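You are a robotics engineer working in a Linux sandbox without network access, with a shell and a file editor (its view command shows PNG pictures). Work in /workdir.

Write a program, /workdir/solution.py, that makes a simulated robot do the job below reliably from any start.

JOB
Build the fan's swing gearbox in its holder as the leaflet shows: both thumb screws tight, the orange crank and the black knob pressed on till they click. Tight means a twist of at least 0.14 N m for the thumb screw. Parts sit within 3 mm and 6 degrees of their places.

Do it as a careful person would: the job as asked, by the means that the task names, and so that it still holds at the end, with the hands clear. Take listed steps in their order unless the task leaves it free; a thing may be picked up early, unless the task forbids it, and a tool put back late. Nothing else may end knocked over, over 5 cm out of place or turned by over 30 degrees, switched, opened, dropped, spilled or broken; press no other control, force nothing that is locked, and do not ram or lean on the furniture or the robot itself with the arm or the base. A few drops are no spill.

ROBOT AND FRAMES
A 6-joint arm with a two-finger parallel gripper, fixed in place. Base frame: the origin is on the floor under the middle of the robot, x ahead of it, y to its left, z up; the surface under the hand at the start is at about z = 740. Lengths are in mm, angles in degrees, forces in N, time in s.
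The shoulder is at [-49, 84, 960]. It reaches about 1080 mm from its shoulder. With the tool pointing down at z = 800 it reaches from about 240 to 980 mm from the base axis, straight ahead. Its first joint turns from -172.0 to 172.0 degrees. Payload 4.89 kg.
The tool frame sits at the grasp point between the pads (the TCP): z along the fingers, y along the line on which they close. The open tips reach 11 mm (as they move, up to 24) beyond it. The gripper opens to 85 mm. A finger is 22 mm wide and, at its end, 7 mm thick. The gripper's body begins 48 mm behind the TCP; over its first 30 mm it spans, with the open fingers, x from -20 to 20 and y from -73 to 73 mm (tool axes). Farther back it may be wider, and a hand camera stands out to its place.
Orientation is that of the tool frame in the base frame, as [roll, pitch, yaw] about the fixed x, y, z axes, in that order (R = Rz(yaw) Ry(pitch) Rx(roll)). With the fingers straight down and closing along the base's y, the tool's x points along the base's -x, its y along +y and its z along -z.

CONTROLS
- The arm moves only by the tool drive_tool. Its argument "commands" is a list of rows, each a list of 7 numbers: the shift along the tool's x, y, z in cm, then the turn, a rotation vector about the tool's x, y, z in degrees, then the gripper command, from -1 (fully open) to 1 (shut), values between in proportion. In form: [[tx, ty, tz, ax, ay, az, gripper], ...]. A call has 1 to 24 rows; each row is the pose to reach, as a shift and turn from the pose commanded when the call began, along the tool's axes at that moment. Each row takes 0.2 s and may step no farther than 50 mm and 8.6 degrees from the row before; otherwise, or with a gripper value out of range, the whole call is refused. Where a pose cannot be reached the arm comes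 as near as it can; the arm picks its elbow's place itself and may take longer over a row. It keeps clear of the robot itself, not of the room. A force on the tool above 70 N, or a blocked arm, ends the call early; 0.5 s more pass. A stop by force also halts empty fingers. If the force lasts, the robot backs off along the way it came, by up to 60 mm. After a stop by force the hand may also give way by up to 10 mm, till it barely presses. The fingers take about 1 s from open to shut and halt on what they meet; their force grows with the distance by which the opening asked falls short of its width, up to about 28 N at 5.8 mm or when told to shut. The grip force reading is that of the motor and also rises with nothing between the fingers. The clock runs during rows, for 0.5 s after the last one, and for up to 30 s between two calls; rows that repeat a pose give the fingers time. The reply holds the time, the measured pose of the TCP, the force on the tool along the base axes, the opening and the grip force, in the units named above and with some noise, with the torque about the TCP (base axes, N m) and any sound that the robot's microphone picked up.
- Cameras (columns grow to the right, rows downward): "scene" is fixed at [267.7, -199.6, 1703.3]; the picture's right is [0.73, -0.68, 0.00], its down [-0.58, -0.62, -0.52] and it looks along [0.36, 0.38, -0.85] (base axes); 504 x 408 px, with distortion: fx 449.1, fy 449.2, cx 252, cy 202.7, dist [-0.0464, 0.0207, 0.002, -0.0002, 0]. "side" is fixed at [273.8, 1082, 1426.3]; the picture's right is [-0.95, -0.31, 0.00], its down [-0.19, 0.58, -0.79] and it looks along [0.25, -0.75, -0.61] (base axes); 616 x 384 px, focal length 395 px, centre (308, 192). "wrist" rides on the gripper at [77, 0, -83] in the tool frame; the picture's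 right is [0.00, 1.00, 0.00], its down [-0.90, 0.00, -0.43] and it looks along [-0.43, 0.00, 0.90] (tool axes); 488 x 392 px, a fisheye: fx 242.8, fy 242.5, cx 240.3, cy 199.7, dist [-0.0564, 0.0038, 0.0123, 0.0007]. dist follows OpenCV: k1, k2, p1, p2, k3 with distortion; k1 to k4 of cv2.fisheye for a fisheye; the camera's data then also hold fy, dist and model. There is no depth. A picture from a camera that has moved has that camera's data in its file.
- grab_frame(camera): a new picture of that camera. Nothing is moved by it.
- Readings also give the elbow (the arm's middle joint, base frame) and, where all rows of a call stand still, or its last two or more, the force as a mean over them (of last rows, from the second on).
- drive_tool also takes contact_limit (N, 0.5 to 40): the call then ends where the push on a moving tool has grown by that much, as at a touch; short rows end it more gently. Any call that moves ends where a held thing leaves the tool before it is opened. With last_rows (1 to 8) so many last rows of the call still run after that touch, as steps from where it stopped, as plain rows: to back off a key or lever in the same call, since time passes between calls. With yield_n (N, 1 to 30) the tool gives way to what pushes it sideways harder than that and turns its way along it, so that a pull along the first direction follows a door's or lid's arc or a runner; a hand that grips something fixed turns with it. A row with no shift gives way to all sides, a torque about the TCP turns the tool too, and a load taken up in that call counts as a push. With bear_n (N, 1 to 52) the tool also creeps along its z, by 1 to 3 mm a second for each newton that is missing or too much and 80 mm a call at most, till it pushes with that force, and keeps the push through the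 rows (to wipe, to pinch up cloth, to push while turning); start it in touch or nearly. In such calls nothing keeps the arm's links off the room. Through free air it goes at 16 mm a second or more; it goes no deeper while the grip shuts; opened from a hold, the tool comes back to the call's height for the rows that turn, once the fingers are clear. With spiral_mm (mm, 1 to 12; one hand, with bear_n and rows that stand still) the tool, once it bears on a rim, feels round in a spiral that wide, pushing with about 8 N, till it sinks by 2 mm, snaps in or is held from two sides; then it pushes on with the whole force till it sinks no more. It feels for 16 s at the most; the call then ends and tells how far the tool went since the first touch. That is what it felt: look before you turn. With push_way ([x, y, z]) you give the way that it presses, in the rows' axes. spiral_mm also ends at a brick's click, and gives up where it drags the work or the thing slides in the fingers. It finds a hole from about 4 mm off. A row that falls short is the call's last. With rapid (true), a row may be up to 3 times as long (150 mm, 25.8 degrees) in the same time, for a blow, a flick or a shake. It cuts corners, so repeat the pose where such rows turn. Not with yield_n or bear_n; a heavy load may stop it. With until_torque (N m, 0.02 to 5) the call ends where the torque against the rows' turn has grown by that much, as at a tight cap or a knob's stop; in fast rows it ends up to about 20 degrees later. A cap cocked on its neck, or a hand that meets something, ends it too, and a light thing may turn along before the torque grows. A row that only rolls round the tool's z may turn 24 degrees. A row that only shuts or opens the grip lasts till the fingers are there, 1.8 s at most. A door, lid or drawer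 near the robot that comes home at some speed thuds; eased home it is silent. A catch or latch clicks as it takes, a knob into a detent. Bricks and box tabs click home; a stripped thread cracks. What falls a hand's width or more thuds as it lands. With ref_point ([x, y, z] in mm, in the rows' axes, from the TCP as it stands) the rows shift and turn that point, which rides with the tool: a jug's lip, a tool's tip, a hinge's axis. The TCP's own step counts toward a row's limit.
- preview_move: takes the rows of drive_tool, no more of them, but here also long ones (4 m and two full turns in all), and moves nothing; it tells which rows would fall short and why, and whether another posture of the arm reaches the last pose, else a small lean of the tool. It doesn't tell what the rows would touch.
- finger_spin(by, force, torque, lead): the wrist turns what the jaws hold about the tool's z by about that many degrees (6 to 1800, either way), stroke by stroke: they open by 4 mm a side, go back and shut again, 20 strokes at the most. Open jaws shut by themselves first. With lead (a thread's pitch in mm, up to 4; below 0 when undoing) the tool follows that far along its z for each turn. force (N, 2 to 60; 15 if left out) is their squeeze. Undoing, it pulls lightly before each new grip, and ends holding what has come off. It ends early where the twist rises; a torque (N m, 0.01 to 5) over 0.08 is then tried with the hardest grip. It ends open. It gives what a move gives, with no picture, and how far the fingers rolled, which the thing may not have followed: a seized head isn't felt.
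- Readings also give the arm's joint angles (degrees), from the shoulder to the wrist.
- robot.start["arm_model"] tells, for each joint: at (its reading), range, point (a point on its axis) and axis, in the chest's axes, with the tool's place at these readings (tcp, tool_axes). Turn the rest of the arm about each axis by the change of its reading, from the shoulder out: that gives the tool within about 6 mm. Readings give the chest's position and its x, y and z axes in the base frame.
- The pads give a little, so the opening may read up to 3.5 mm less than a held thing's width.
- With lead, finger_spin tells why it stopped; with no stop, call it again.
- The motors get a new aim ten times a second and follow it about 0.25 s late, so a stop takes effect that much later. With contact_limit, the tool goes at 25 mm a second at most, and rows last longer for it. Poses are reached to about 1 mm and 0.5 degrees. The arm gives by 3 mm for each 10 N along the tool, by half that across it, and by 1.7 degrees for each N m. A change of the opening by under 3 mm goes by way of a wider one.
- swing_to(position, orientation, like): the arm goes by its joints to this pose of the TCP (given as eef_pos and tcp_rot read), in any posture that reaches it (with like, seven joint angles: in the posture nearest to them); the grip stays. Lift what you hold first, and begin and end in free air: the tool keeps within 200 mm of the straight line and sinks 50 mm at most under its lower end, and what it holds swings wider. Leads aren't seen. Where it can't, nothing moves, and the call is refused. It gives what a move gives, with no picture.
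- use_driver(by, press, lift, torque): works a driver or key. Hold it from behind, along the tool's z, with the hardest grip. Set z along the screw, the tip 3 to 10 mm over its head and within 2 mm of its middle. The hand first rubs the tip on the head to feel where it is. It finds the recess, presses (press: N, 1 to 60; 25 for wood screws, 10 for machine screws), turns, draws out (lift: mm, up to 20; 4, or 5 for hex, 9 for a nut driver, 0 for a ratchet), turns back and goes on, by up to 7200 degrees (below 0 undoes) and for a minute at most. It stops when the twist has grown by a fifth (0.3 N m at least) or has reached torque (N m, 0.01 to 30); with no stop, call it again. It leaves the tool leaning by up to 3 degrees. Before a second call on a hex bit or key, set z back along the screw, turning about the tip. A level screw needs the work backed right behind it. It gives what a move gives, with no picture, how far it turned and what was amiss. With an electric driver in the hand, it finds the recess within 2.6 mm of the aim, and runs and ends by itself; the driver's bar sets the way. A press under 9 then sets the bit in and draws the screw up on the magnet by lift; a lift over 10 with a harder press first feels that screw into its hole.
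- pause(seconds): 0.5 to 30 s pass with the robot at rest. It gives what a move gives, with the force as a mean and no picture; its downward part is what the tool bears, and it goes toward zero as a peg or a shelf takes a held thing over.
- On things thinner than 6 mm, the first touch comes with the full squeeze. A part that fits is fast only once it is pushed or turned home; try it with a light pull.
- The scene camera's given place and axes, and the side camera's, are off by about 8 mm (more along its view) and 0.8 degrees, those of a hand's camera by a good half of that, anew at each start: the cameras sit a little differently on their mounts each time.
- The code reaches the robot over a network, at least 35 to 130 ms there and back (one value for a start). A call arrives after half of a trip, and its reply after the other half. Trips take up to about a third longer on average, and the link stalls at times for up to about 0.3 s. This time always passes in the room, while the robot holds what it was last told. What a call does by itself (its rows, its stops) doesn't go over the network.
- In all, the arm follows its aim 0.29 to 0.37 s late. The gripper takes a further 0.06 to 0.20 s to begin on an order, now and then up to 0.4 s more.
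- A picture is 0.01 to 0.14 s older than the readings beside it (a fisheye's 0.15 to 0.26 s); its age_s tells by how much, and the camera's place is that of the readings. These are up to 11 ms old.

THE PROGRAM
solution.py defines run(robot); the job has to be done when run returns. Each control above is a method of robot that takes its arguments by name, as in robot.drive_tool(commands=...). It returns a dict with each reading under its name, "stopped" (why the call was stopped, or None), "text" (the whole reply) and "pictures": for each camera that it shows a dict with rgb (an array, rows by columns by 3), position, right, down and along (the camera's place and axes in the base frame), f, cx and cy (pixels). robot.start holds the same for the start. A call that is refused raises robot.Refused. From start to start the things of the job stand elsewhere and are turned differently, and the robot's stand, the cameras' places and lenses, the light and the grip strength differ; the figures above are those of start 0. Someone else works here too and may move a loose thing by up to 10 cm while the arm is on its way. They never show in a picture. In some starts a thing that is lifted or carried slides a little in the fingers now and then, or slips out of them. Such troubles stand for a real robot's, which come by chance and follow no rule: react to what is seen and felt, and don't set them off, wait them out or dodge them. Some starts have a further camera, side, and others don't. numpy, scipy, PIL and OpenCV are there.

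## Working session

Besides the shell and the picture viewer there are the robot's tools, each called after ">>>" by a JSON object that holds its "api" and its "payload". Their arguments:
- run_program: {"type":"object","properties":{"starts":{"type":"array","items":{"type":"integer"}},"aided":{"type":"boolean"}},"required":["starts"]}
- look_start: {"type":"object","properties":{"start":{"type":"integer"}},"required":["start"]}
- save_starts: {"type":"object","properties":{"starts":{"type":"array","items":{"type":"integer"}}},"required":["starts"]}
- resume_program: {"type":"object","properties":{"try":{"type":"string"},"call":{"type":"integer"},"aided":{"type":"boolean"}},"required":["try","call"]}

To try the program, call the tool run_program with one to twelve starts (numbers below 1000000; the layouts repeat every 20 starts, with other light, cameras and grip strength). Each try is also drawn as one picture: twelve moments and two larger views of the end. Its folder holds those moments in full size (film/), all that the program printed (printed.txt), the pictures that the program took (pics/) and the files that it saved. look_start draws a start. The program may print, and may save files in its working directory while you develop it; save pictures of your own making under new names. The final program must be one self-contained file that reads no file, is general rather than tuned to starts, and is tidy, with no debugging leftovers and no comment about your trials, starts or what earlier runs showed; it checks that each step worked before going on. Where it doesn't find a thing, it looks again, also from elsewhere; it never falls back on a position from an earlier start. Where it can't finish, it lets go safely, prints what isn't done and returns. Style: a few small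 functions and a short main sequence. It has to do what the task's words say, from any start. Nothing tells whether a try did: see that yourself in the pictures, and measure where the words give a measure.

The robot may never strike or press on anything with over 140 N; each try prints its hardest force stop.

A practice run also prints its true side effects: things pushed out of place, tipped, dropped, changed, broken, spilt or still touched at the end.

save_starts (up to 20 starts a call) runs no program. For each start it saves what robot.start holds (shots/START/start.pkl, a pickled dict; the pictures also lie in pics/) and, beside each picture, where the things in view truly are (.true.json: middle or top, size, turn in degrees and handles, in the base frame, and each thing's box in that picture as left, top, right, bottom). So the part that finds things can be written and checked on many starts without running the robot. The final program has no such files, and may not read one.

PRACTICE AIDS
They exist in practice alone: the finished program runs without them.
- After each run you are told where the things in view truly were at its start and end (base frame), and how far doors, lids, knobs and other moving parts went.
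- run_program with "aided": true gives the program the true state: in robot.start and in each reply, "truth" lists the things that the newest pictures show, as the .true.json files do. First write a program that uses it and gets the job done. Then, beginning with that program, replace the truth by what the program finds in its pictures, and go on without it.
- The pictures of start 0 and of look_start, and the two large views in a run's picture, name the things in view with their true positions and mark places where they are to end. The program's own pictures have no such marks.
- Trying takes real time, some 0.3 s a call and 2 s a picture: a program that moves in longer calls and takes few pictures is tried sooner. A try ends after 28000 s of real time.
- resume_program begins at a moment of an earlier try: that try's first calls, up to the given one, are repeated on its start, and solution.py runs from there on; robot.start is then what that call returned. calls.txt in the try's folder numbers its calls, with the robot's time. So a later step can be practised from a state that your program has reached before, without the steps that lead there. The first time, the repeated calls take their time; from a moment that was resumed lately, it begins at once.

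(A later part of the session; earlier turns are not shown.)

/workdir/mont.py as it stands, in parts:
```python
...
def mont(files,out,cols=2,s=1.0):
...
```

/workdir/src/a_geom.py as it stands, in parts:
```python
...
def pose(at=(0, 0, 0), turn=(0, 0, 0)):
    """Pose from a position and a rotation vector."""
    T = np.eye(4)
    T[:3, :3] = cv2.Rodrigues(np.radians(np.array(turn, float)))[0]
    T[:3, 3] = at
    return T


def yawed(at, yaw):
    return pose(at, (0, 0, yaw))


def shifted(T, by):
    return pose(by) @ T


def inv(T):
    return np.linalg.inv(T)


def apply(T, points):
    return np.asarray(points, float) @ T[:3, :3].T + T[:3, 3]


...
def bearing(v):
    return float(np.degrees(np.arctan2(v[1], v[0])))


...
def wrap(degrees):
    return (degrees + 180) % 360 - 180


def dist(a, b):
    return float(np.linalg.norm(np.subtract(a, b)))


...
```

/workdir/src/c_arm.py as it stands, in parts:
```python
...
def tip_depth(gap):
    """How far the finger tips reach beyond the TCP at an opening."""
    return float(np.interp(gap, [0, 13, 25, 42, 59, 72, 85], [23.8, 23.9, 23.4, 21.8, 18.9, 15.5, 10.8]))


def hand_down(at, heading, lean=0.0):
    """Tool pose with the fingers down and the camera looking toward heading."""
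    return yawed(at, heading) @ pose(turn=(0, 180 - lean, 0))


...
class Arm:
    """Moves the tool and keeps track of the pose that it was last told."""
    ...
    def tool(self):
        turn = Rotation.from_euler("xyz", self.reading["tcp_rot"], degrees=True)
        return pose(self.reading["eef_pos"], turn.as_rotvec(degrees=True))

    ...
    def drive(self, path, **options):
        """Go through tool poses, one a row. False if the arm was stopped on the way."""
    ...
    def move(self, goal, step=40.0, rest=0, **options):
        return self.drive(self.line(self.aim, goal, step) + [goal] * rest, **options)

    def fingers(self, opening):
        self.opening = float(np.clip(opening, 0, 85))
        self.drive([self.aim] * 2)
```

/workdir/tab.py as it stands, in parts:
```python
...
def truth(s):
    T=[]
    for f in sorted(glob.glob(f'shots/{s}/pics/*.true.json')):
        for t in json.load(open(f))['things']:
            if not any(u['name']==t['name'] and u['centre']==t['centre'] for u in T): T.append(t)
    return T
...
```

```bash
cd /workdir && ls && ls src runs && cat src/a_geom.py src/c_arm.py dev_collect.py
```

```text
base0.py
c0.npy
c1.npy
c2.npy
cal0.py
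dev_collect.py
dims.py
dims2.py
mont.py
persp.py
pics
runs
shots
solution.py
src
start0
tab.py
v
runs:
002_start0
003_start0
004_start0
005_start0
006_start0
006_start1
006_start2
006_start4
006_start5
006_start9

src:
a_geom.py
c_arm.py
"""Build the fan's swing gearbox in its holder, as the leaflet shows.

The hand camera is calibrated on the holder. Every part is then found by its
colour, measured by fitting its shape to the edges in the pictures, checked in
the fingers, seated by feel and checked again in its place.
Lengths are in mm, angles in degrees; a pose is a 4 x 4 matrix.
"""
import itertools

import cv2
import numpy as np
from scipy import ndimage
from scipy.spatial.transform import Rotation

UP = np.array([0.0, 0.0, 1.0])


class Trouble(Exception):
    """A step did not work."""


# ---------------------------------------------------------------- poses

def unit(v):
    v = np.asarray(v, float)
    return v / np.maximum(np.linalg.norm(v, axis=-1, keepdims=True), 1e-9)


def pose(at=(0, 0, 0), turn=(0, 0, 0)):
    """Pose from a position and a rotation vector."""
    T = np.eye(4)
    T[:3, :3] = cv2.Rodrigues(np.radians(np.array(turn, float)))[0]
    T[:3, 3] = at
    return T


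def yawed(at, yaw):
    return pose(at, (0, 0, yaw))


def shifted(T, by):
    return pose(by) @ T


def inv(T):
    return np.linalg.inv(T)


def apply(T, points):
    return np.asarray(points, float) @ T[:3, :3].T + T[:3, 3]


def turn_of(T):
    return Rotation.from_matrix(T[:3, :3]).as_rotvec(degrees=True)


def bearing(v):
    return float(np.degrees(np.arctan2(v[1], v[0])))


def angle(a, b):
    return float(np.degrees(np.arccos(np.clip(unit(a) @ unit(b), -1, 1))))


def wrap(degrees):
    return (degrees + 180) % 360 - 180


def dist(a, b):
    return float(np.linalg.norm(np.subtract(a, b)))


# ---------------------------------------------------------------- shapes

class Box:
    def __init__(self, x0, x1, y0, y1, z0, z1):
        self.lo, self.hi = np.array([x0, y0, z0], float), np.array([x1, y1, z1], float)

    def distance(self, P):
        q = np.maximum(self.lo - P, P - self.hi)
        return np.linalg.norm(np.maximum(q, 0), axis=-1) + np.minimum(q.max(-1), 0)

    def span(self, origin, way):
        """Where rays enter and leave."""
        a, b = (self.lo - origin) / way, (self.hi - origin) / way
        return np.minimum(a, b).max(-1), np.maximum(a, b).min(-1)

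    def creases(self):
        """Points on the edges, each with the normals of its two faces."""
        for k in range(3):
            i, j = (k + 1) % 3, (k + 2) % 3
            n = int(2.3 * (self.hi[k] - self.lo[k]) ** 0.55)
            for a, b in itertools.product((self.lo, self.hi), repeat=2):
                rows = np.zeros((n, 9))
                rows[:, k] = self.lo[k] + (np.arange(n) + 0.5) / n * (self.hi[k] - self.lo[k])
                rows[:, i], rows[:, j], rows[:, 3 + i], rows[:, 6 + j] = a[i], b[j], 1, 1
                yield rows

    def flanks(self, eye):
        return []


class Rod:
    """A cylinder along z."""

    def __init__(self, r, z0, z1, x=0.0, y=0.0):
        self.r, self.axis = r, np.array([x, y])
        self.lo, self.hi = np.array([x - r, y - r, z0], float), np.array([x + r, y + r, z1], float)

    def distance(self, P):
        a = np.linalg.norm(P[..., :2] - self.axis, axis=-1) - self.r
        b = np.maximum(self.lo[2] - P[..., 2], P[..., 2] - self.hi[2])
        return np.hypot(np.maximum(a, 0), np.maximum(b, 0)) + np.minimum(np.maximum(a, b), 0)

    def span(self, origin, way):
        o, d = origin[:2] - self.axis, way[:, :2]
        dd = (d * d).sum(1)
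        middle = -(d @ o) / dd
        square = middle ** 2 - (o @ o - self.r ** 2) / dd
        half = np.sign(square) * np.sqrt(abs(square))
        a, b = (self.lo[2] - origin[2]) / way[:, 2], (self.hi[2] - origin[2]) / way[:, 2]
        return np.maximum(middle - half, np.minimum(a, b)), np.minimum(middle + half, np.maximum(a, b))

    def creases(self):
        t = np.linspace(0, 2 * np.pi, 4 * int(3.1 * self.r ** 0.6), endpoint=False)
        out = np.c_[np.cos(t), np.sin(t), 0 * t]
        for z in (self.lo[2], self.hi[2]):
            yield np.c_[out * self.r + [*self.axis, z], out, 0 * out + UP]

    def flanks(self, eye):
        """Points on the two side lines as seen from eye, each with its normal."""
        to_eye = eye[:2] - self.axis
        if np.linalg.norm(to_eye) <= self.r:
            return
        n = int(2.3 * (self.hi[2] - self.lo[2]) ** 0.55)
        z = self.lo[2] + (np.arange(n) + 0.5) / n * (self.hi[2] - self.lo[2])
        for side in (-1, 1):
            t = np.arctan2(to_eye[1], to_eye[0]) + side * np.arccos(self.r / np.linalg.norm(to_eye))
            out = np.tile([np.cos(t), np.sin(t), 0], (n, 1))
            yield np.c_[out[:, :2] * self.r + self.axis, z, out]


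class Solid:
    """Boxes and rods joined, with others cut away."""

    def __init__(self, add, cut=()):
        self.add, self.cut = list(add), list(cut)
        self.lo = np.min([p.lo for p in self.add], 0)
        self.hi = np.max([p.hi for p in self.add], 0)
        self.middle = (self.lo + self.hi) / 2
        self.radius = dist(self.lo, self.hi) / 2
        rows = np.vstack([c for p in self.add + self.cut for c in p.creases()])
        P, a, b = rows[:, :3], rows[:, 3:6], rows[:, 6:]
        filled = sum(self.distance(P + 0.1 * (i * a + j * b)) < 0 for i in (-1, 1) for j in (-1, 1))
        self.points, self.tangents = P[filled % 2 == 1], np.cross(a, b)[filled % 2 == 1]

    def distance(self, P):
        d = np.min([p.distance(P) for p in self.add], 0)
        return np.max([d] + [-p.distance(P) for p in self.cut], 0)

    def cast(self, origin, way):
        """How far along each ray the solid is met (inf where it is missed)."""
        way = np.where(abs(way) < 1e-9, 1e-9, way)
        holes = [p.span(origin, way) for p in self.cut]
        first = np.full(len(way), np.inf)
        for p in self.add:
            t, leave = p.span(origin, way)
            for a, b in holes + holes:
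                t = np.where((a <= t + 1e-9) & (t < b), b, t)
            first = np.where((0 < t) & (t < leave - 1e-9), np.minimum(t, first), first)
        return first

    def outline(self, eye):
        """Edge points and their tangents for a look from eye, hidden ones included."""
        rows = np.vstack([np.zeros((0, 6))] + [f for p in self.add for f in p.flanks(eye)])
        P, out = rows[:, :3], rows[:, 3:]
        P = P[(self.distance(P + 0.1 * out) > 0) & (self.distance(P - 0.1 * out) < 0)]
        return np.vstack([self.points, P]), np.vstack([self.tangents, 0 * P + UP])


# ---------------------------------------------------------------- the arm

def tip_depth(gap):
    """How far the finger tips reach beyond the TCP at an opening."""
    return float(np.interp(gap, [0, 13, 25, 42, 59, 72, 85], [23.8, 23.9, 23.4, 21.8, 18.9, 15.5, 10.8]))


def hand_down(at, heading, lean=0.0):
    """Tool pose with the fingers down and the camera looking toward heading."""
    return yawed(at, heading) @ pose(turn=(0, 180 - lean, 0))


def hand_balls(gap):
    """Balls (x, y, z, radius) that fill the hand, in the tool frame."""
    tip, g = tip_depth(gap), gap / 2
    half = [(x, g + 3.5, tip - z, 3.5) for x in (-8, -3, 3, 8) for z in (3.5, 9, 16, 24, 33)]
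    half += [(x, g + 9.5, tip - z, 4) for x in (-4, 4) for z in (12, 20, 28, 36)]
    half += [(x, g + y, tip - z, 7) for x in (-9, 9) for y, z in ((8, 46), (18, 52), (27, 52))]
    half += [(x, g / 2 + 14, tip - 66, 8) for x in (-12, 12)]
    half += [(0, g / 2 + 40, tip - 70, 15), (0, 25, -72, 21), (0, 54, -72, 21)]
    body = [(0, 0, z, 44) for z in (-112, -145, -180)] + [(-48, 0, -135, 30)]
    camera = [(82, 0, -93, 21), (60, 0, -118, 12)]
    return np.array(half + [(x, -y, z, r) for x, y, z, r in half] + body + camera, float)


class Arm:
    """Moves the tool and keeps track of the pose that it was last told."""

    def __init__(self, robot):
        self.robot, self.reading = robot, robot.start
        self.aim, self.opening, self.heard = self.tool, 85.0, ""
        model = robot.start["arm_model"]
        base, shoulder, _, elbow, wrist, bend, roll = np.array(model["point"])
        across = np.array(model["axis"][1])
        self.base = base + robot.start["chest position"]
        self.offset, self.wrist_offset = (roll - base) @ across, (wrist - base) @ across
        self.hand_length, self.wrist_length = dist(roll, model["tcp"]), dist(roll, bend)
        self.length = sum(np.linalg.norm(np.cross(v, across)) for v in (elbow - shoulder, wrist - elbow))

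    @property
    def tool(self):
        turn = Rotation.from_euler("xyz", self.reading["tcp_rot"], degrees=True)
        return pose(self.reading["eef_pos"], turn.as_rotvec(degrees=True))

    @property
    def gap(self):
        return self.reading["finger_gap"]

    def posture(self, T):
        """Balls that fill the wrist and the last joint's angle for a tool pose; None if out of reach."""
        roll = T[:3, 3] - self.hand_length * T[:3, 2] - self.base
        if np.hypot(*roll[:2]) < self.offset + 100:
            return None
        first = np.arctan2(roll[1], roll[0]) - np.arcsin(self.offset / np.hypot(*roll[:2]))
        across = np.array([-np.sin(first), np.cos(first), 0])
        out = unit(np.cross(T[:3, 2], across))
        bend = roll - self.wrist_length * out
        stretch = bend - self.offset * across
        spin = np.degrees(np.arctan2(T[:3, 1] @ out, -T[:3, 0] @ out))
        if not 200 < np.linalg.norm(stretch) < self.length - 8 or abs(spin) > 169 or abs(T[:3, 2] @ across) > 0.9:
            return None
        wrist = stretch + self.wrist_offset * across
        balls = [roll, roll - 40 * T[:3, 2], bend, wrist, wrist - 90 * unit(stretch)]
        return np.c_[np.array(balls) + self.base, [58] * 5], spin

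    def call(self, name, **arguments):
        self.reading = getattr(self.robot, name)(**arguments)
        self.heard += str(self.reading.get("sound", ""))
        return self.reading

    def drive(self, path, **options):
        """Go through tool poses, one a row. False if the arm was stopped on the way."""
        for first in range(0, len(path), 24):
            poses = path[first:first + 24]
            steps = [inv(self.aim) @ T for T in poses]
            rows = [[*map(float, S[:3, 3] / 10), *map(float, turn_of(S)), 1 - self.opening / 42.5] for S in steps]
            stopped = self.call("drive_tool", commands=rows, **options)["stopped"]
            self.track(poses[-1], dist(self.aim[:3, 3], poses[-1][:3, 3]), stopped or "bear_n" in options)
            if stopped:
                return False
        return True

    def track(self, goal, way, cut_short):
        """Single readings scatter round the told pose, so follow them only in part."""
        miss = inv(goal) @ self.tool
        if cut_short or np.linalg.norm(miss[:3, 3]) > 3 or np.linalg.norm(turn_of(miss)) > 1.5:
            self.aim = self.tool
        else:
            share = np.interp(way, [0, 1.5, 40, 300], [0, 0.3, 0.35, 0.7])
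            self.aim = goal @ pose(share * miss[:3, 3], min(share, 0.3) * turn_of(miss))

    def line(self, start, goal, step=40.0):
        """Poses on a straight way, turning the way round that the last joint allows."""
        def split(T):
            tilt = unit(np.cross(-UP, T[:3, 2])) * angle(-UP, T[:3, 2])
            outward = bearing(T[:3, 3] - self.base)
            heading = wrap(bearing(-(pose(turn=-tilt) @ T)[:3, 0]) - outward)
            spin = (self.posture(T) or (None, -heading))[1]
            return np.r_[T[:3, 3], tilt, outward - spin + wrap(heading + spin)]

        a, b = split(start), split(goal)
        n = int(max(dist(a[:3], b[:3]) / step, (dist(a[3:6], b[3:6]) + abs(a[6] - b[6])) / 7.5)) + 1
        return [pose(q[:3], q[3:6]) @ hand_down((0, 0, 0), q[6]) for q in np.linspace(a, b, n + 1)[1:]]

    def move(self, goal, step=40.0, rest=0, **options):
        return self.drive(self.line(self.aim, goal, step) + [goal] * rest, **options)

    def fingers(self, opening):
        self.opening = float(np.clip(opening, 0, 85))
        self.drive([self.aim] * 2)

import pickle
def run(robot):
    arm=Arm(robot); out=[]
    def snap(tag):
        r=robot.grab_frame(camera='wrist'); pic=dict(r['pictures']['wrist']); pic['png']=cv2.imencode('.png',pic.pop('rgb'))[1]
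        out.append(dict(tag=tag,pic=pic,reading={k:v for k,v in arm.reading.items() if k not in('pictures','truth')}))
        for t in r['truth']:
            if not any(u['name']==t['name'] and dist(u['centre'],t['centre'])<3 for u in T): T.append(t)
        out[-1]['truth']=r['truth']
    T=list(robot.start['truth'])
    sp=[t for t in T if 'spindle' in t['name']][0]
    H=yawed([*sp['centre'][:2],750],sp['yaw'])@pose((-220.2,-90.1,0)); h=H[:3,3]; head=bearing(H[:3,1])
    az=bearing(h-arm.base)
    arm.move(hand_down([*(arm.base+unit((h-arm.base)*[1,1,0])*560)[:2],1040],az),rest=2); snap('high')
    for x,y in [(-330,-90),(-110,-90),(110,-90),(300,-90),(300,130),(110,130),(-110,130),(-330,130)]:
        p=apply(H,(x,y,160)); d=(p-arm.base)*[1,1,0]; r=np.linalg.norm(d); p-=unit(d)*max(0,r-860)
        arm.move(hand_down(p,head),rest=2); snap('survey')
    for a,lean in [(0,0),(-80,0),(-140,0),(-80,25),(0,25),(80,25),(80,0),(130,0)]:
        G=hand_down(h,az+a,lean); G=shifted(G@pose((-40,0,-85)),(0,0,0)); G[2,3]=max(G[2,3],838)
        arm.move(G,rest=2); snap('cal')
    todo=[t for t in T if t['name'] not in('leaflet',) and t['size'][2]<70]
    todo.sort(key=lambda t:-bearing(t['centre']))
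    for t in todo:
        c=np.array(t['centre']); d=(c-arm.base)*[1,1,0]; r=np.linalg.norm(d)
        for back in (60,0):
            for lean in (0,10,20,30,40):
                G=hand_down(c,head if lean==0 else bearing(d),lean)@pose((-back,0,-35-t['size'][2]/2-(20 if lean>20 else 0)))
                if arm.posture(G) and arm.posture(shifted(G,(0,0,max(0,835-G[2,3])))): break
            else: continue
            A=shifted(arm.aim,(0,0,max(0,835-arm.aim[2,3]))); B=shifted(G,(0,0,max(0,835-G[2,3])))
            arm.drive((arm.line(arm.aim,A)+arm.line(A,B)+arm.line(B,G) if back else arm.line(arm.aim,G))+[G]*2); snap((t['name'],t['centre'],back))
    pickle.dump(dict(views=out,truth=T,H=H),open('data.pkl','wb'))
```

```bash
cd /workdir && cat dims.py tab.py mont.py && cat runs/006_start4/calls.txt | tail -8 && tail -20 runs/006_start4/printed.txt
```

```text
import pickle,sys,glob
exec(open('src/a_geom.py').read())
from mont import mont
np.set_printoptions(precision=2,suppress=True,linewidth=200)
MOUNT=pose((76.8,0,-83.65))@pose(turn=(0,0,90))@pose(turn=(-25.5,0,0))
class View:
    def __init__(s,pic,c=np.zeros(6)):
        s.pic=pic; s.rgb=pic['rgb'].astype(np.float32)
        s.given=np.eye(4); s.given[:3,:3]=Rotation.from_matrix(np.array([pic['right'],pic['down'],pic['along']]).T).as_matrix(); s.given[:3,3]=pic['position']
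        s.set(c)
    def set(s,c):
        s.cam=s.given@pose(c[:3],c[3:6]); s.eye=s.cam[:3,3]; s.k=np.zeros(3) if len(c)<7 else c[6:9]
    def project(s,P):
        pic=s.pic;c=(P-s.eye)@s.cam[:3,:3];k=pic['dist']
        r=np.hypot(c[...,0],c[...,1])+1e-9; t=np.arctan2(r,c[...,2]); t2=t*t
        q=t*(1+t2*(k[0]+t2*(k[1]+t2*(k[2]+t2*k[3]))))/r
        return np.stack([(pic['f']+s.k[0])*c[...,0]*q+pic['cx']+s.k[1],(pic['fy']+s.k[0])*c[...,1]*q+pic['cy']+s.k[2]],-1)
    def edges(s,uv,n,reach):
        st=np.arange(-reach-1,reach+1.01,.25)
        t=n[:,::-1]*[1,-1]
        prof=sum(cv2.remap(s.rgb,(uv[:,None]+st[None,:,None]*n[:,None]+k*t[:,None]).astype(np.float32),None,cv2.INTER_CUBIC) for k in(-1,0,1))/3
        g=np.linalg.norm(ndimage.gaussian_filter1d(prof,2,axis=1,order=1,mode='nearest'),axis=2)*4
        pk=(g[:,1:-1]>=g[:,:-2])&(g[:,1:-1]>g[:,2:])&(abs(st[1:-1])<=reach)
        sc=pk*np.sqrt(g[:,1:-1])*np.exp(-.5*(st[1:-1]/(reach*.7))**2)
        i=sc.argmax(1)+1; r=np.arange(len(i)); a,b,c=g[r,i-1],g[r,i],g[r,i+1]
        return st[i]+.25*.5*(a-c)/np.minimum(a-2*b+c,-1e-6), b*(sc.max(1)>0)
def fitall(make,x,views,sig,reaches=(4,3,2,1.5,1.2,1.2,1),setcam=None):
    x=np.array(x,float); x0=x.copy()
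    def pts(x):
        S,T=make(x); out=[]
        for v in views:
            if setcam: v.set(setcam(x))
            e=apply(inv(T),v.eye); P,t=S.outline(e); out.append((v.project(apply(T,P)),v.project(apply(T,P+t*.1)),S.cast(e,unit(P-e))>np.linalg.norm(P-e,axis=1)-.7))
        return out
    for reach in reaches:
        b=pts(x); D=[pts(x+1e-3*e) for e in np.eye(len(x))]
        J=[];r=[];w=[];vis=[]
        for k,v in enumerate(views):
            uv,u2,ok=b[k]; n=unit(u2-uv)[:,::-1]*[1,-1]
            ok=ok&(uv[:,1]>4)&(uv[:,1]<235)
            off,g=v.edges(uv,n,reach)
            J.append(np.stack([((d[k][0]-uv)*n).sum(1)/1e-3 if len(d[k][0])==len(uv) else 0*off for d in D],1)[ok]); r.append(off[ok]); w.append(np.clip((g[ok]-3)/15,0,1)); vis.append((uv[ok],off[ok],g[ok]))
        J=np.vstack(J);r=np.concatenate(r);w=np.concatenate(w); r=np.where(w>0,r,0); d=0*x
        for it in range(6):
            ww=w/(1+((r-J@d)/(reach*.25))**2)**2
            H=J.T@(J*ww[:,None])+np.diag(1/np.square(sig)); d=np.linalg.solve(H,J.T@(ww*r)-(x-x0)/np.square(sig))
        x+=d
    print('rms',np.sqrt((ww*r*r).sum()/ww.sum()),'inl',np.mean((abs(r)<.6)&(w>.1)))
    return x,vis
def show(v,vi,n=480):
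    uv,off,g=vi; lo,hi=uv.min(0),uv.max(0); s=n/(max(hi-lo)+16); o=(lo+hi)/2-n/2/s
    im=cv2.warpAffine(v.pic['rgb'][...,::-1].copy(),np.array([[s,0,-o[0]*s],[0,s,-o[1]*s]]),(n,n),flags=cv2.INTER_CUBIC)
    for p,a,b in zip(uv,off,g): cv2.circle(im,tuple(np.round((p-o)*s).astype(int)),1,(0,255,0) if abs(a)<.6 and b>4 else (255,0,255),-1)
    return im
L=lambda f,c=np.zeros(6):View(pickle.load(open(f,'rb')),c)
if __name__=='__main__':
    c0=np.load('c0.npy')
    V=[L(f'runs/003_start0/cal{k}.pkl') for k in range(10)]
    def holder(x):
        a,b,lw,l0,l1,h,ri,ro,rl,si,so,sl,gp=x[4:17]
        return Solid([Box(-a,a,-b,b,-10,0),Box(-lw,lw,l0,l1,0,.15),Box(-rl,rl,-ro,-ri,0,h),Box(-rl,-gp,ri,ro,0,h),Box(gp,rl,ri,ro,0,h),Box(si,so,-sl,sl,0,h),Box(-so,-si,-sl,sl,0,h)]),yawed(x[:3],x[3])
    for nc in(9,6):
        x,vis=fitall(holder,[610.3,251.1,750,-89.6,74,55,35,-52,-40,6,28.6,33.6,36,43.6,48.6,22,7.5,*c0,0,0,0][:17+nc],V,np.ones(17+nc)*5,setcam=lambda x:x[17:])
        print(x)
    np.save('c1.npy',x[17:])
    mont([show(v,i) for v,i in zip(V,vis)][:8],'v/a.png',4)
import json,pickle,glob
from collections import defaultdict
def truth(s):
    T=[]
    for f in sorted(glob.glob(f'shots/{s}/pics/*.true.json')):
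        for t in json.load(open(f))['things']:
            if not any(u['name']==t['name'] and u['centre']==t['centre'] for u in T): T.append(t)
    return T
if __name__=='__main__':
    by=defaultdict(list)
    for s in range(20):
        d=pickle.load(open(f'shots/{s}/start.pkl','rb'))
        T=truth(s)
        print(s,len(T),d['eef_pos'],d['tcp_rot'],d['chest position'],d['joint angles'],[(c,p['rgb'].shape[:2],p['f'],p.get('model')) for c,p in d['pictures'].items()])
        for t in T: by[t['name']].append((s,t))
    for n,l in by.items():
        print(n)
        for s,t in l: print('  ',s,t['centre'],t['size'],t['yaw'],t['tilt'],t['foot_top_z'],{k:v for k,v in t.items() if k not in('name','centre','size','yaw','tilt','foot_top_z','box')} or '')
import sys,cv2,numpy as np
def mont(files,out,cols=2,s=1.0):
    ims=[cv2.imread(f) if isinstance(f,str) else f for f in files]
    ims=[cv2.resize(i,None,fx=s,fy=s,interpolation=cv2.INTER_CUBIC) for i in ims]
    h=max(i.shape[0] for i in ims);w=max(i.shape[1] for i in ims)
    rows=(len(ims)+cols-1)//cols
    M=np.zeros((rows*h,cols*w,3),np.uint8)
    for k,i in enumerate(ims):
        M[k//cols*h:k//cols*h+i.shape[0],k%cols*w:k%cols*w+i.shape[1]]=i
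    cv2.imwrite(out,M)
if __name__=='__main__':
    mont(sys.argv[4:],sys.argv[1],int(sys.argv[2]),float(sys.argv[3]))
28 40.0 s grab_frame
29 44.1 s drive_tool
30 44.3 s grab_frame
31 46.2 s drive_tool
32 46.3 s grab_frame
33 48.9 s drive_tool
34 49.0 s grab_frame
35 53.9 s drive_tool
Traceback (most recent call last):
  File "solution.py", line 322, in run
    arm.drive((arm.line(arm.aim,A)+arm.line(A,B)+arm.line(B,G) if back else arm.line(arm.aim,G))+[G]*2); snap((t['name'],t['centre'],back))
    ~~~~~~~~~^^^^^^^^^^^^^^^^^^^^^^^^^^^^^^^^^^^^^^^^^^^^^^^^^^^^^^^^^^^^^^^^^^^^^^^^^^^^^^^^^^^^^^^^^^
  File "solution.py", line 257, in drive
    stopped = self.call("drive_tool", commands=rows, **options)["stopped"]
              ~~~~~~~~~^^^^^^^^^^^^^^^^^^^^^^^^^^^^^^^^^^^^^^^^
  File "solution.py", line 247, in call
    self.reading = getattr(self.robot, name)(**arguments)
                   ~~~~~~~~~~~~~~~~~~~~~~~~~^^^^^^^^^^^^^
Refused: row 1 steps farther than a row can; nothing moved
```

View /workdir/start0/pics/000_scene.png

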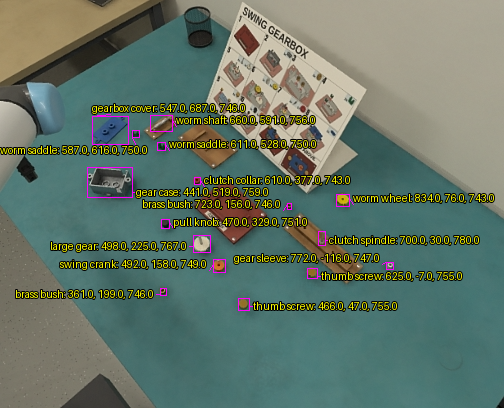

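```bash
cd /workdir && cat > ld.py <<'E'
import pickle,cv2,numpy as np
def load(f):
    d=pickle.load(open(f,'rb'))
    for v in d['views']: v['pic']['rgb']=cv2.imdecode(v['pic'].pop('png'),1)
    return d
E
python3 -c "
from ld import *; from mont import mont
d=load('runs/006_start1/data.pkl')
print(len(d['views']))
mont([v['pic']['rgb'][...,::-1] for v in d['views'][:9]],'v/a.png',3)
for t in d['truth']: print(t['name'],t['centre'],t['size'],t['yaw'],t['tilt'])
print(d['views'][3]['reading'])
print({k:v for k,v in d['views'][3]['pic'].items() if k!='rgb'})
"; ls v pics; cat runs/006_start4/calls.txt | head -50 | tail -5
```

```text
49
gear case [24.0, 570.0, 759.0] [116.0, 62.0, 38.0] -66.0 0
brass bush [367.0, 787.0, 746.0] [12.0, 11.0, 12.0] -17.0 0
brass bush [6.0, 887.0, 746.0] [12.0, 11.0, 12.0] -71.0 0
worm saddle [282.0, 903.0, 750.0] [17.0, 8.0, 20.0] 105.0 0
worm saddle [128.0, 747.0, 750.0] [17.0, 8.0, 20.0] -56.0 0
large gear [380.0, 421.0, 767.0] [37.0, 37.0, 55.0] 64.0 0
clutch spindle [474.0, 587.0, 780.0] [14.0, 14.0, 62.0] -45.0 0
worm wheel [233.0, 560.0, 743.0] [29.0, 29.0, 7.0] -66.0 0
clutch collar [426.0, 380.0, 743.0] [18.0, 17.0, 7.0] 64.0 0
gear sleeve [462.0, 471.0, 747.0] [12.0, 11.0, 15.0] -55.0 0
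worm shaft [49.0, 955.0, 756.0] [10.0, 74.0, 10.0] -45.0 15
gearbox cover [213.0, 859.0, 756.0] [116.0, 56.0, 12.0] 143.0 8
thumb screw [348.0, 656.0, 755.0] [22.0, 22.0, 31.0] 104.0 0
thumb screw [342.0, 491.0, 755.0] [22.0, 22.0, 31.0] -23.0 0
pull knob [370.0, 735.0, 751.0] [19.0, 19.0, 21.0] -70.0 0
swing crank [262.0, 388.0, 749.0] [26.0, 25.0, 17.0] -89.0 0
{'stopped': None, 'text': "time_s: 11.4\neef_pos: [269.1, 537.8, 909.7]\ntcp_rot: [179.9, 0.0, -134.9]\nft_force: [0.6, -0.6, -0.5]\nmean force: [0.86, -0.45, 0.04]\nft_torque: [0.04, 0.0, -0.02]\nfinger_gap: 85.2\ngrip_force: 0.1\njoint angles: [55.3, 18.0, 0.0, 104.8, 122.9, 89.9, 10.2]\nelbow: [130.9, 111.5, 1361.4]\njoints allow a turn about the tool's z of: [160.0, -180.0]\nchest position: [-0.0, 0.1, 960.0]\nchest axes: [[1.0, 0.0, 0.0], [0.0, 1.0, 0.0], [0.0, 0.0, 1.0]]", 'time_s': 11.4, 'eef_pos': [269.1, 537.8, 909.7], 'tcp_rot': [179.9, 0.0, -134.9], 'ft_force': [0.6, -0.6, -0.5], 'mean force': [0.86, -0.45, 0.04], 'ft_torque': [0.04, 0.0, -0.02], 'finger_gap': 85.2, 'grip_force': 0.1, 'joint angles': [55.3, 18.0, 0.0, 104.8, 122.9, 89.9, 10.2], 'elbow': [130.9, 111.5, 1361.4], "joints allow a turn about the tool's z of": [160.0, -180.0], 'chest position': [-0.0, 0.1, 960.0], 'chest axes': [[1.0, 0.0, 0.0], [0.0, 1.0, 0.0], [0.0, 0.0, 1.0]]}
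{'position': array([213.8, 483.3, 993.1]), 'right': array([-0.7089,  0.7053,  0.0028]), 'down': array([0.6375, 0.639 , 0.4304]), 'along': array([ 0.3019,  0.3068, -0.9026]), 'f': 242.8, 'cx': 240.3, 'cy': 199.7, 'fy': 242.5, 'dist': array([-0.0564,  0.0038,  0.0123,  0.0007]), 'model': 'fisheye', 'age_s': 0.241}
pics:

v:
a.png
b.png
31 46.2 s drive_tool
32 46.3 s grab_frame
33 48.9 s drive_tool
34 49.0 s grab_frame
35 53.9 s drive_tool
```

View /workdir/v/a.png

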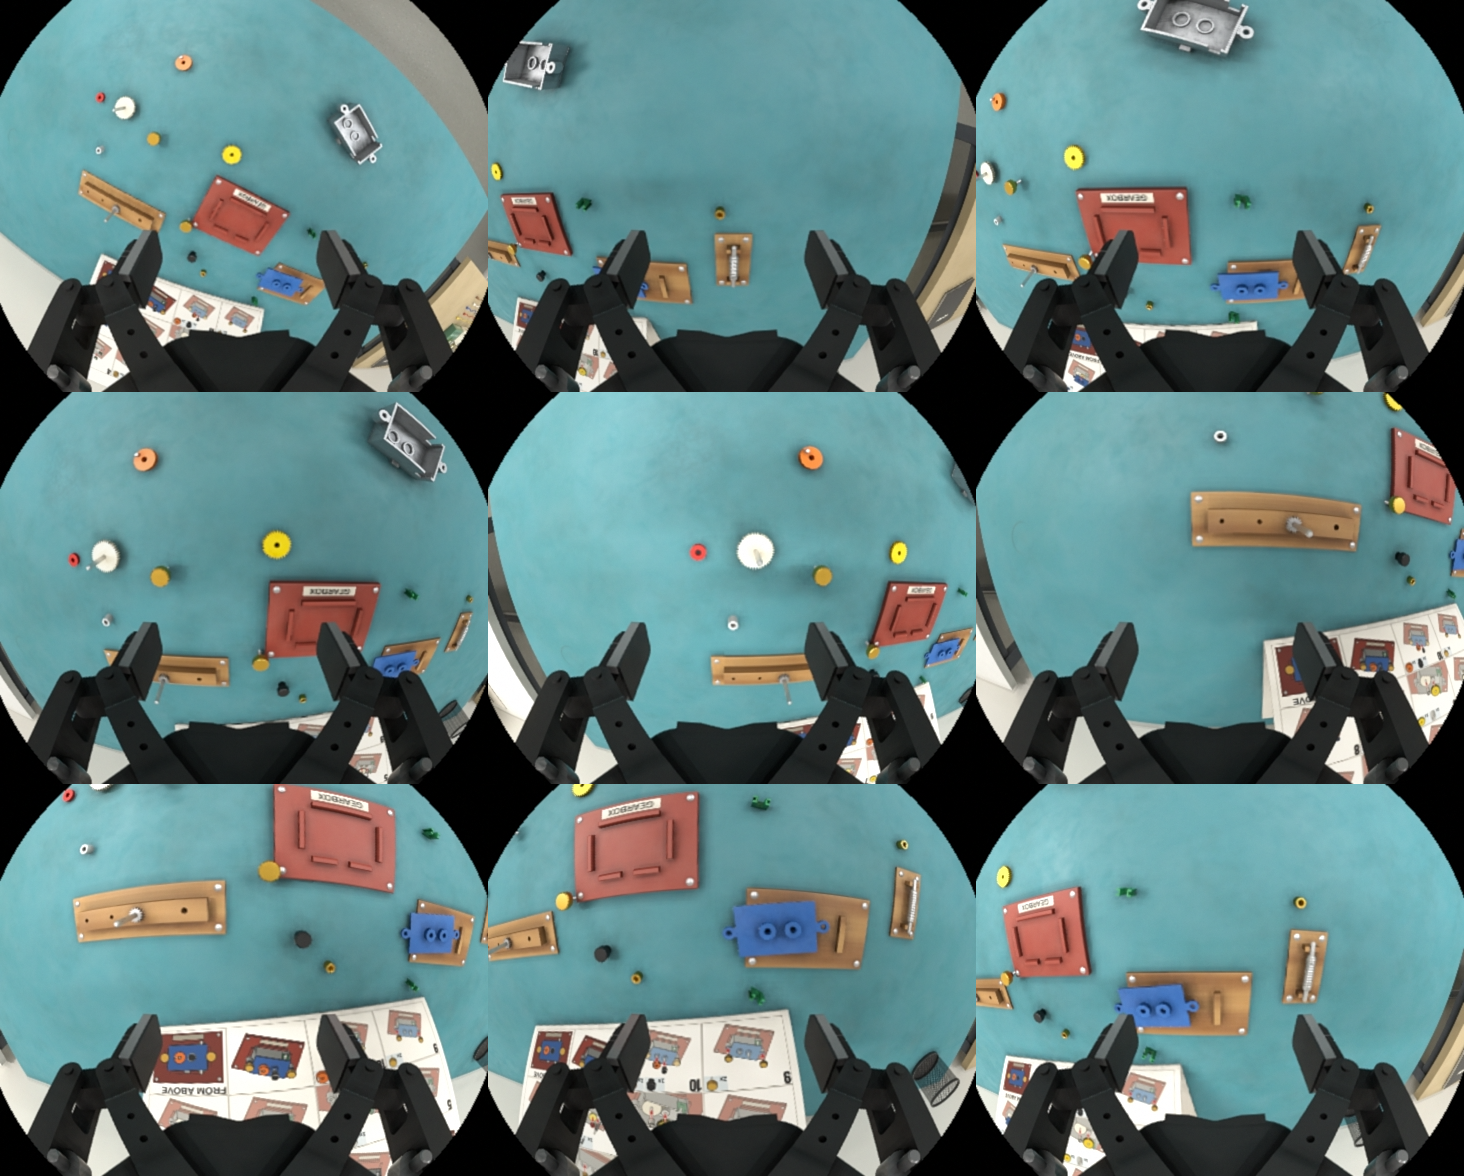

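```bash
cd /workdir && cat > dev_mech.py <<'E'

import pickle
def run(robot):
    arm=Arm(robot); out=[]
    def snap(tag):
        r=robot.grab_frame(camera='wrist'); pic=dict(r['pictures']['wrist']); pic['png']=cv2.imencode('.png',pic.pop('rgb'))[1]
        out.append(dict(tag=tag,pic=pic,reading={k:v for k,v in arm.reading.items() if k not in('pictures','truth')},truth=r['truth']))
        pickle.dump(dict(views=out,truth=T,H=H),open('data.pkl','wb'))
        return r['truth']
    T=list(robot.start['truth'])
    H=yawed((610.3,251.1,750),-89.6); head=bearing(H[:3,1])
    def say(tag):
        r=arm.reading; print('  ',tag,'tcp(H)',apply(inv(H),r['eef_pos']).round(1),'F',r['ft_force'],'gap',r['finger_gap'],'gf',r['grip_force'],'|',r['stopped'],{k:v for k,v in r.items() if k not in('stopped','text','time_s','eef_pos','tcp_rot','ft_force','mean force','ft_torque','finger_gap','grip_force','joint angles','elbow',"joints allow a turn about the tool's z of",'chest position','chest axes','pictures','truth')})
    def where(tr,name,p):
        c=[t for t in tr if t['name']==name]
        if not c: print('   not seen'); return
        t=min(c,key=lambda t:dist(t['centre'],p)); print('   truth(H)',apply(inv(H),t['centre']).round(1),'tool',apply(inv(arm.tool),t['centre']).round(1),t['yaw'],t['tilt']); return t
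    def travel(G,z=860):
        A=shifted(arm.aim,(0,0,max(0,z-arm.aim[2,3]))); B=shifted(G,(0,0,max(0,z-G[2,3])))
        arm.move(A); arm.move(B); arm.move(G,rest=2)
    used=[]
    # name, width, height, tip height, target, release height
    steps=[('gear case',56,38,20,(0,0,0),0),('brass bush',11.7,12,6,(-10,0,4),0),('brass bush',11.7,12,6,(16.35,0,4),0),
      ('worm saddle',8,19.6,8,(-30.7,26.5,18),0),('worm saddle',8,19.6,8,(-30.7,-26.5,18),0),('clutch spindle',6,62,35,(-10,0,5),0),('large gear',6,55,32,(16.35,0,5),0),
      ('gear sleeve',12,15,5,(16.35,0,21),0),('worm wheel',29,7,1.5,(-10,0,22.4),6),('worm shaft',74,10,0,(-30.7,0,20.8),0),('clutch collar',18,6.7,1.5,(-10,0,29.4),0),
      ('gearbox cover',56,11.8,1,(0,0,38),0)]
    for name,w,h,tip,tgt,rel in steps:
        print(name)
        t=[t for t in T if t['name']==name and not any(t is u for u in used)][0]; used.append(t)
        op=min(85,w+16); arm.opening=op
        def grasp(t):
            P=yawed(np.array(t['centre'])-[0,0,h/2],t['yaw'])
            if name=='gear case': P=P@pose((0,-3,0))
            if name not in('gear case','gearbox cover','worm saddle'): P=yawed(P[:3,3],head-90)
            if name=='worm saddle' and abs(wrap(t['yaw']+90-head))>90: P=P@yawed((0,0,0),180)
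            return P,hand_down((4 if name=='worm saddle' else 0,0,tip+tip_depth(w)),90)
        P,g=grasp(t); travel(shifted(P@g,(0,0,h-tip+15)))
        t=where(snap((name,'pre')),name,t['centre']); P,g=grasp(t)
        arm.move(P@g,step=10,contact_limit=6); say('down')
        arm.fingers(0 if w<9 else w-8); say('shut'); snap((name,'shut'))
        arm.move(shifted(arm.aim,(0,0,30)),step=10,rest=2); where(snap((name,'lift')),name,arm.aim[:3,3])
        G=H@pose(tgt)@g
        above=(75-tgt[2] if name in('gear sleeve','worm wheel','clutch collar','gearbox cover') else 25 if name!='gear case' else 12)
        travel(shifted(G,(0,0,above)),z=890); say('above'); where(snap((name,'above')),name,arm.aim[:3,3])
        ok=arm.move(shifted(G,(0,0,rel if rel else -2)),step=4,contact_limit=4); say('in %s goal z %.1f'%(ok,G[2,3]-750))
        if arm.tool[2,3]>G[2,3]+rel+1.5:
            where(snap((name,'stuck')),name,arm.aim[:3,3])
            arm.drive([arm.aim]*3,bear_n=6,spiral_mm=3); say('spiral'); print(arm.reading['text'][-300:])
            if arm.tool[2,3]>G[2,3]+rel+1.5: arm.move(shifted(arm.aim,(0,0,G[2,3]+(rel or -2)-arm.aim[2,3])),step=4,contact_limit=4); say('in2')
        arm.drive([arm.aim]*2); where(snap((name,'in')),name,arm.aim[:3,3])
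        arm.fingers(min(85,w+5)); say('open')
        arm.move(shifted(arm.aim,(0,0,850-arm.aim[2,3])),step=15,rest=2); where(snap((name,'after')),name,apply(H,tgt))
E
cat src/a_geom.py src/c_arm.py dev_mech.py > solution.py
```

```text
(no output)
```

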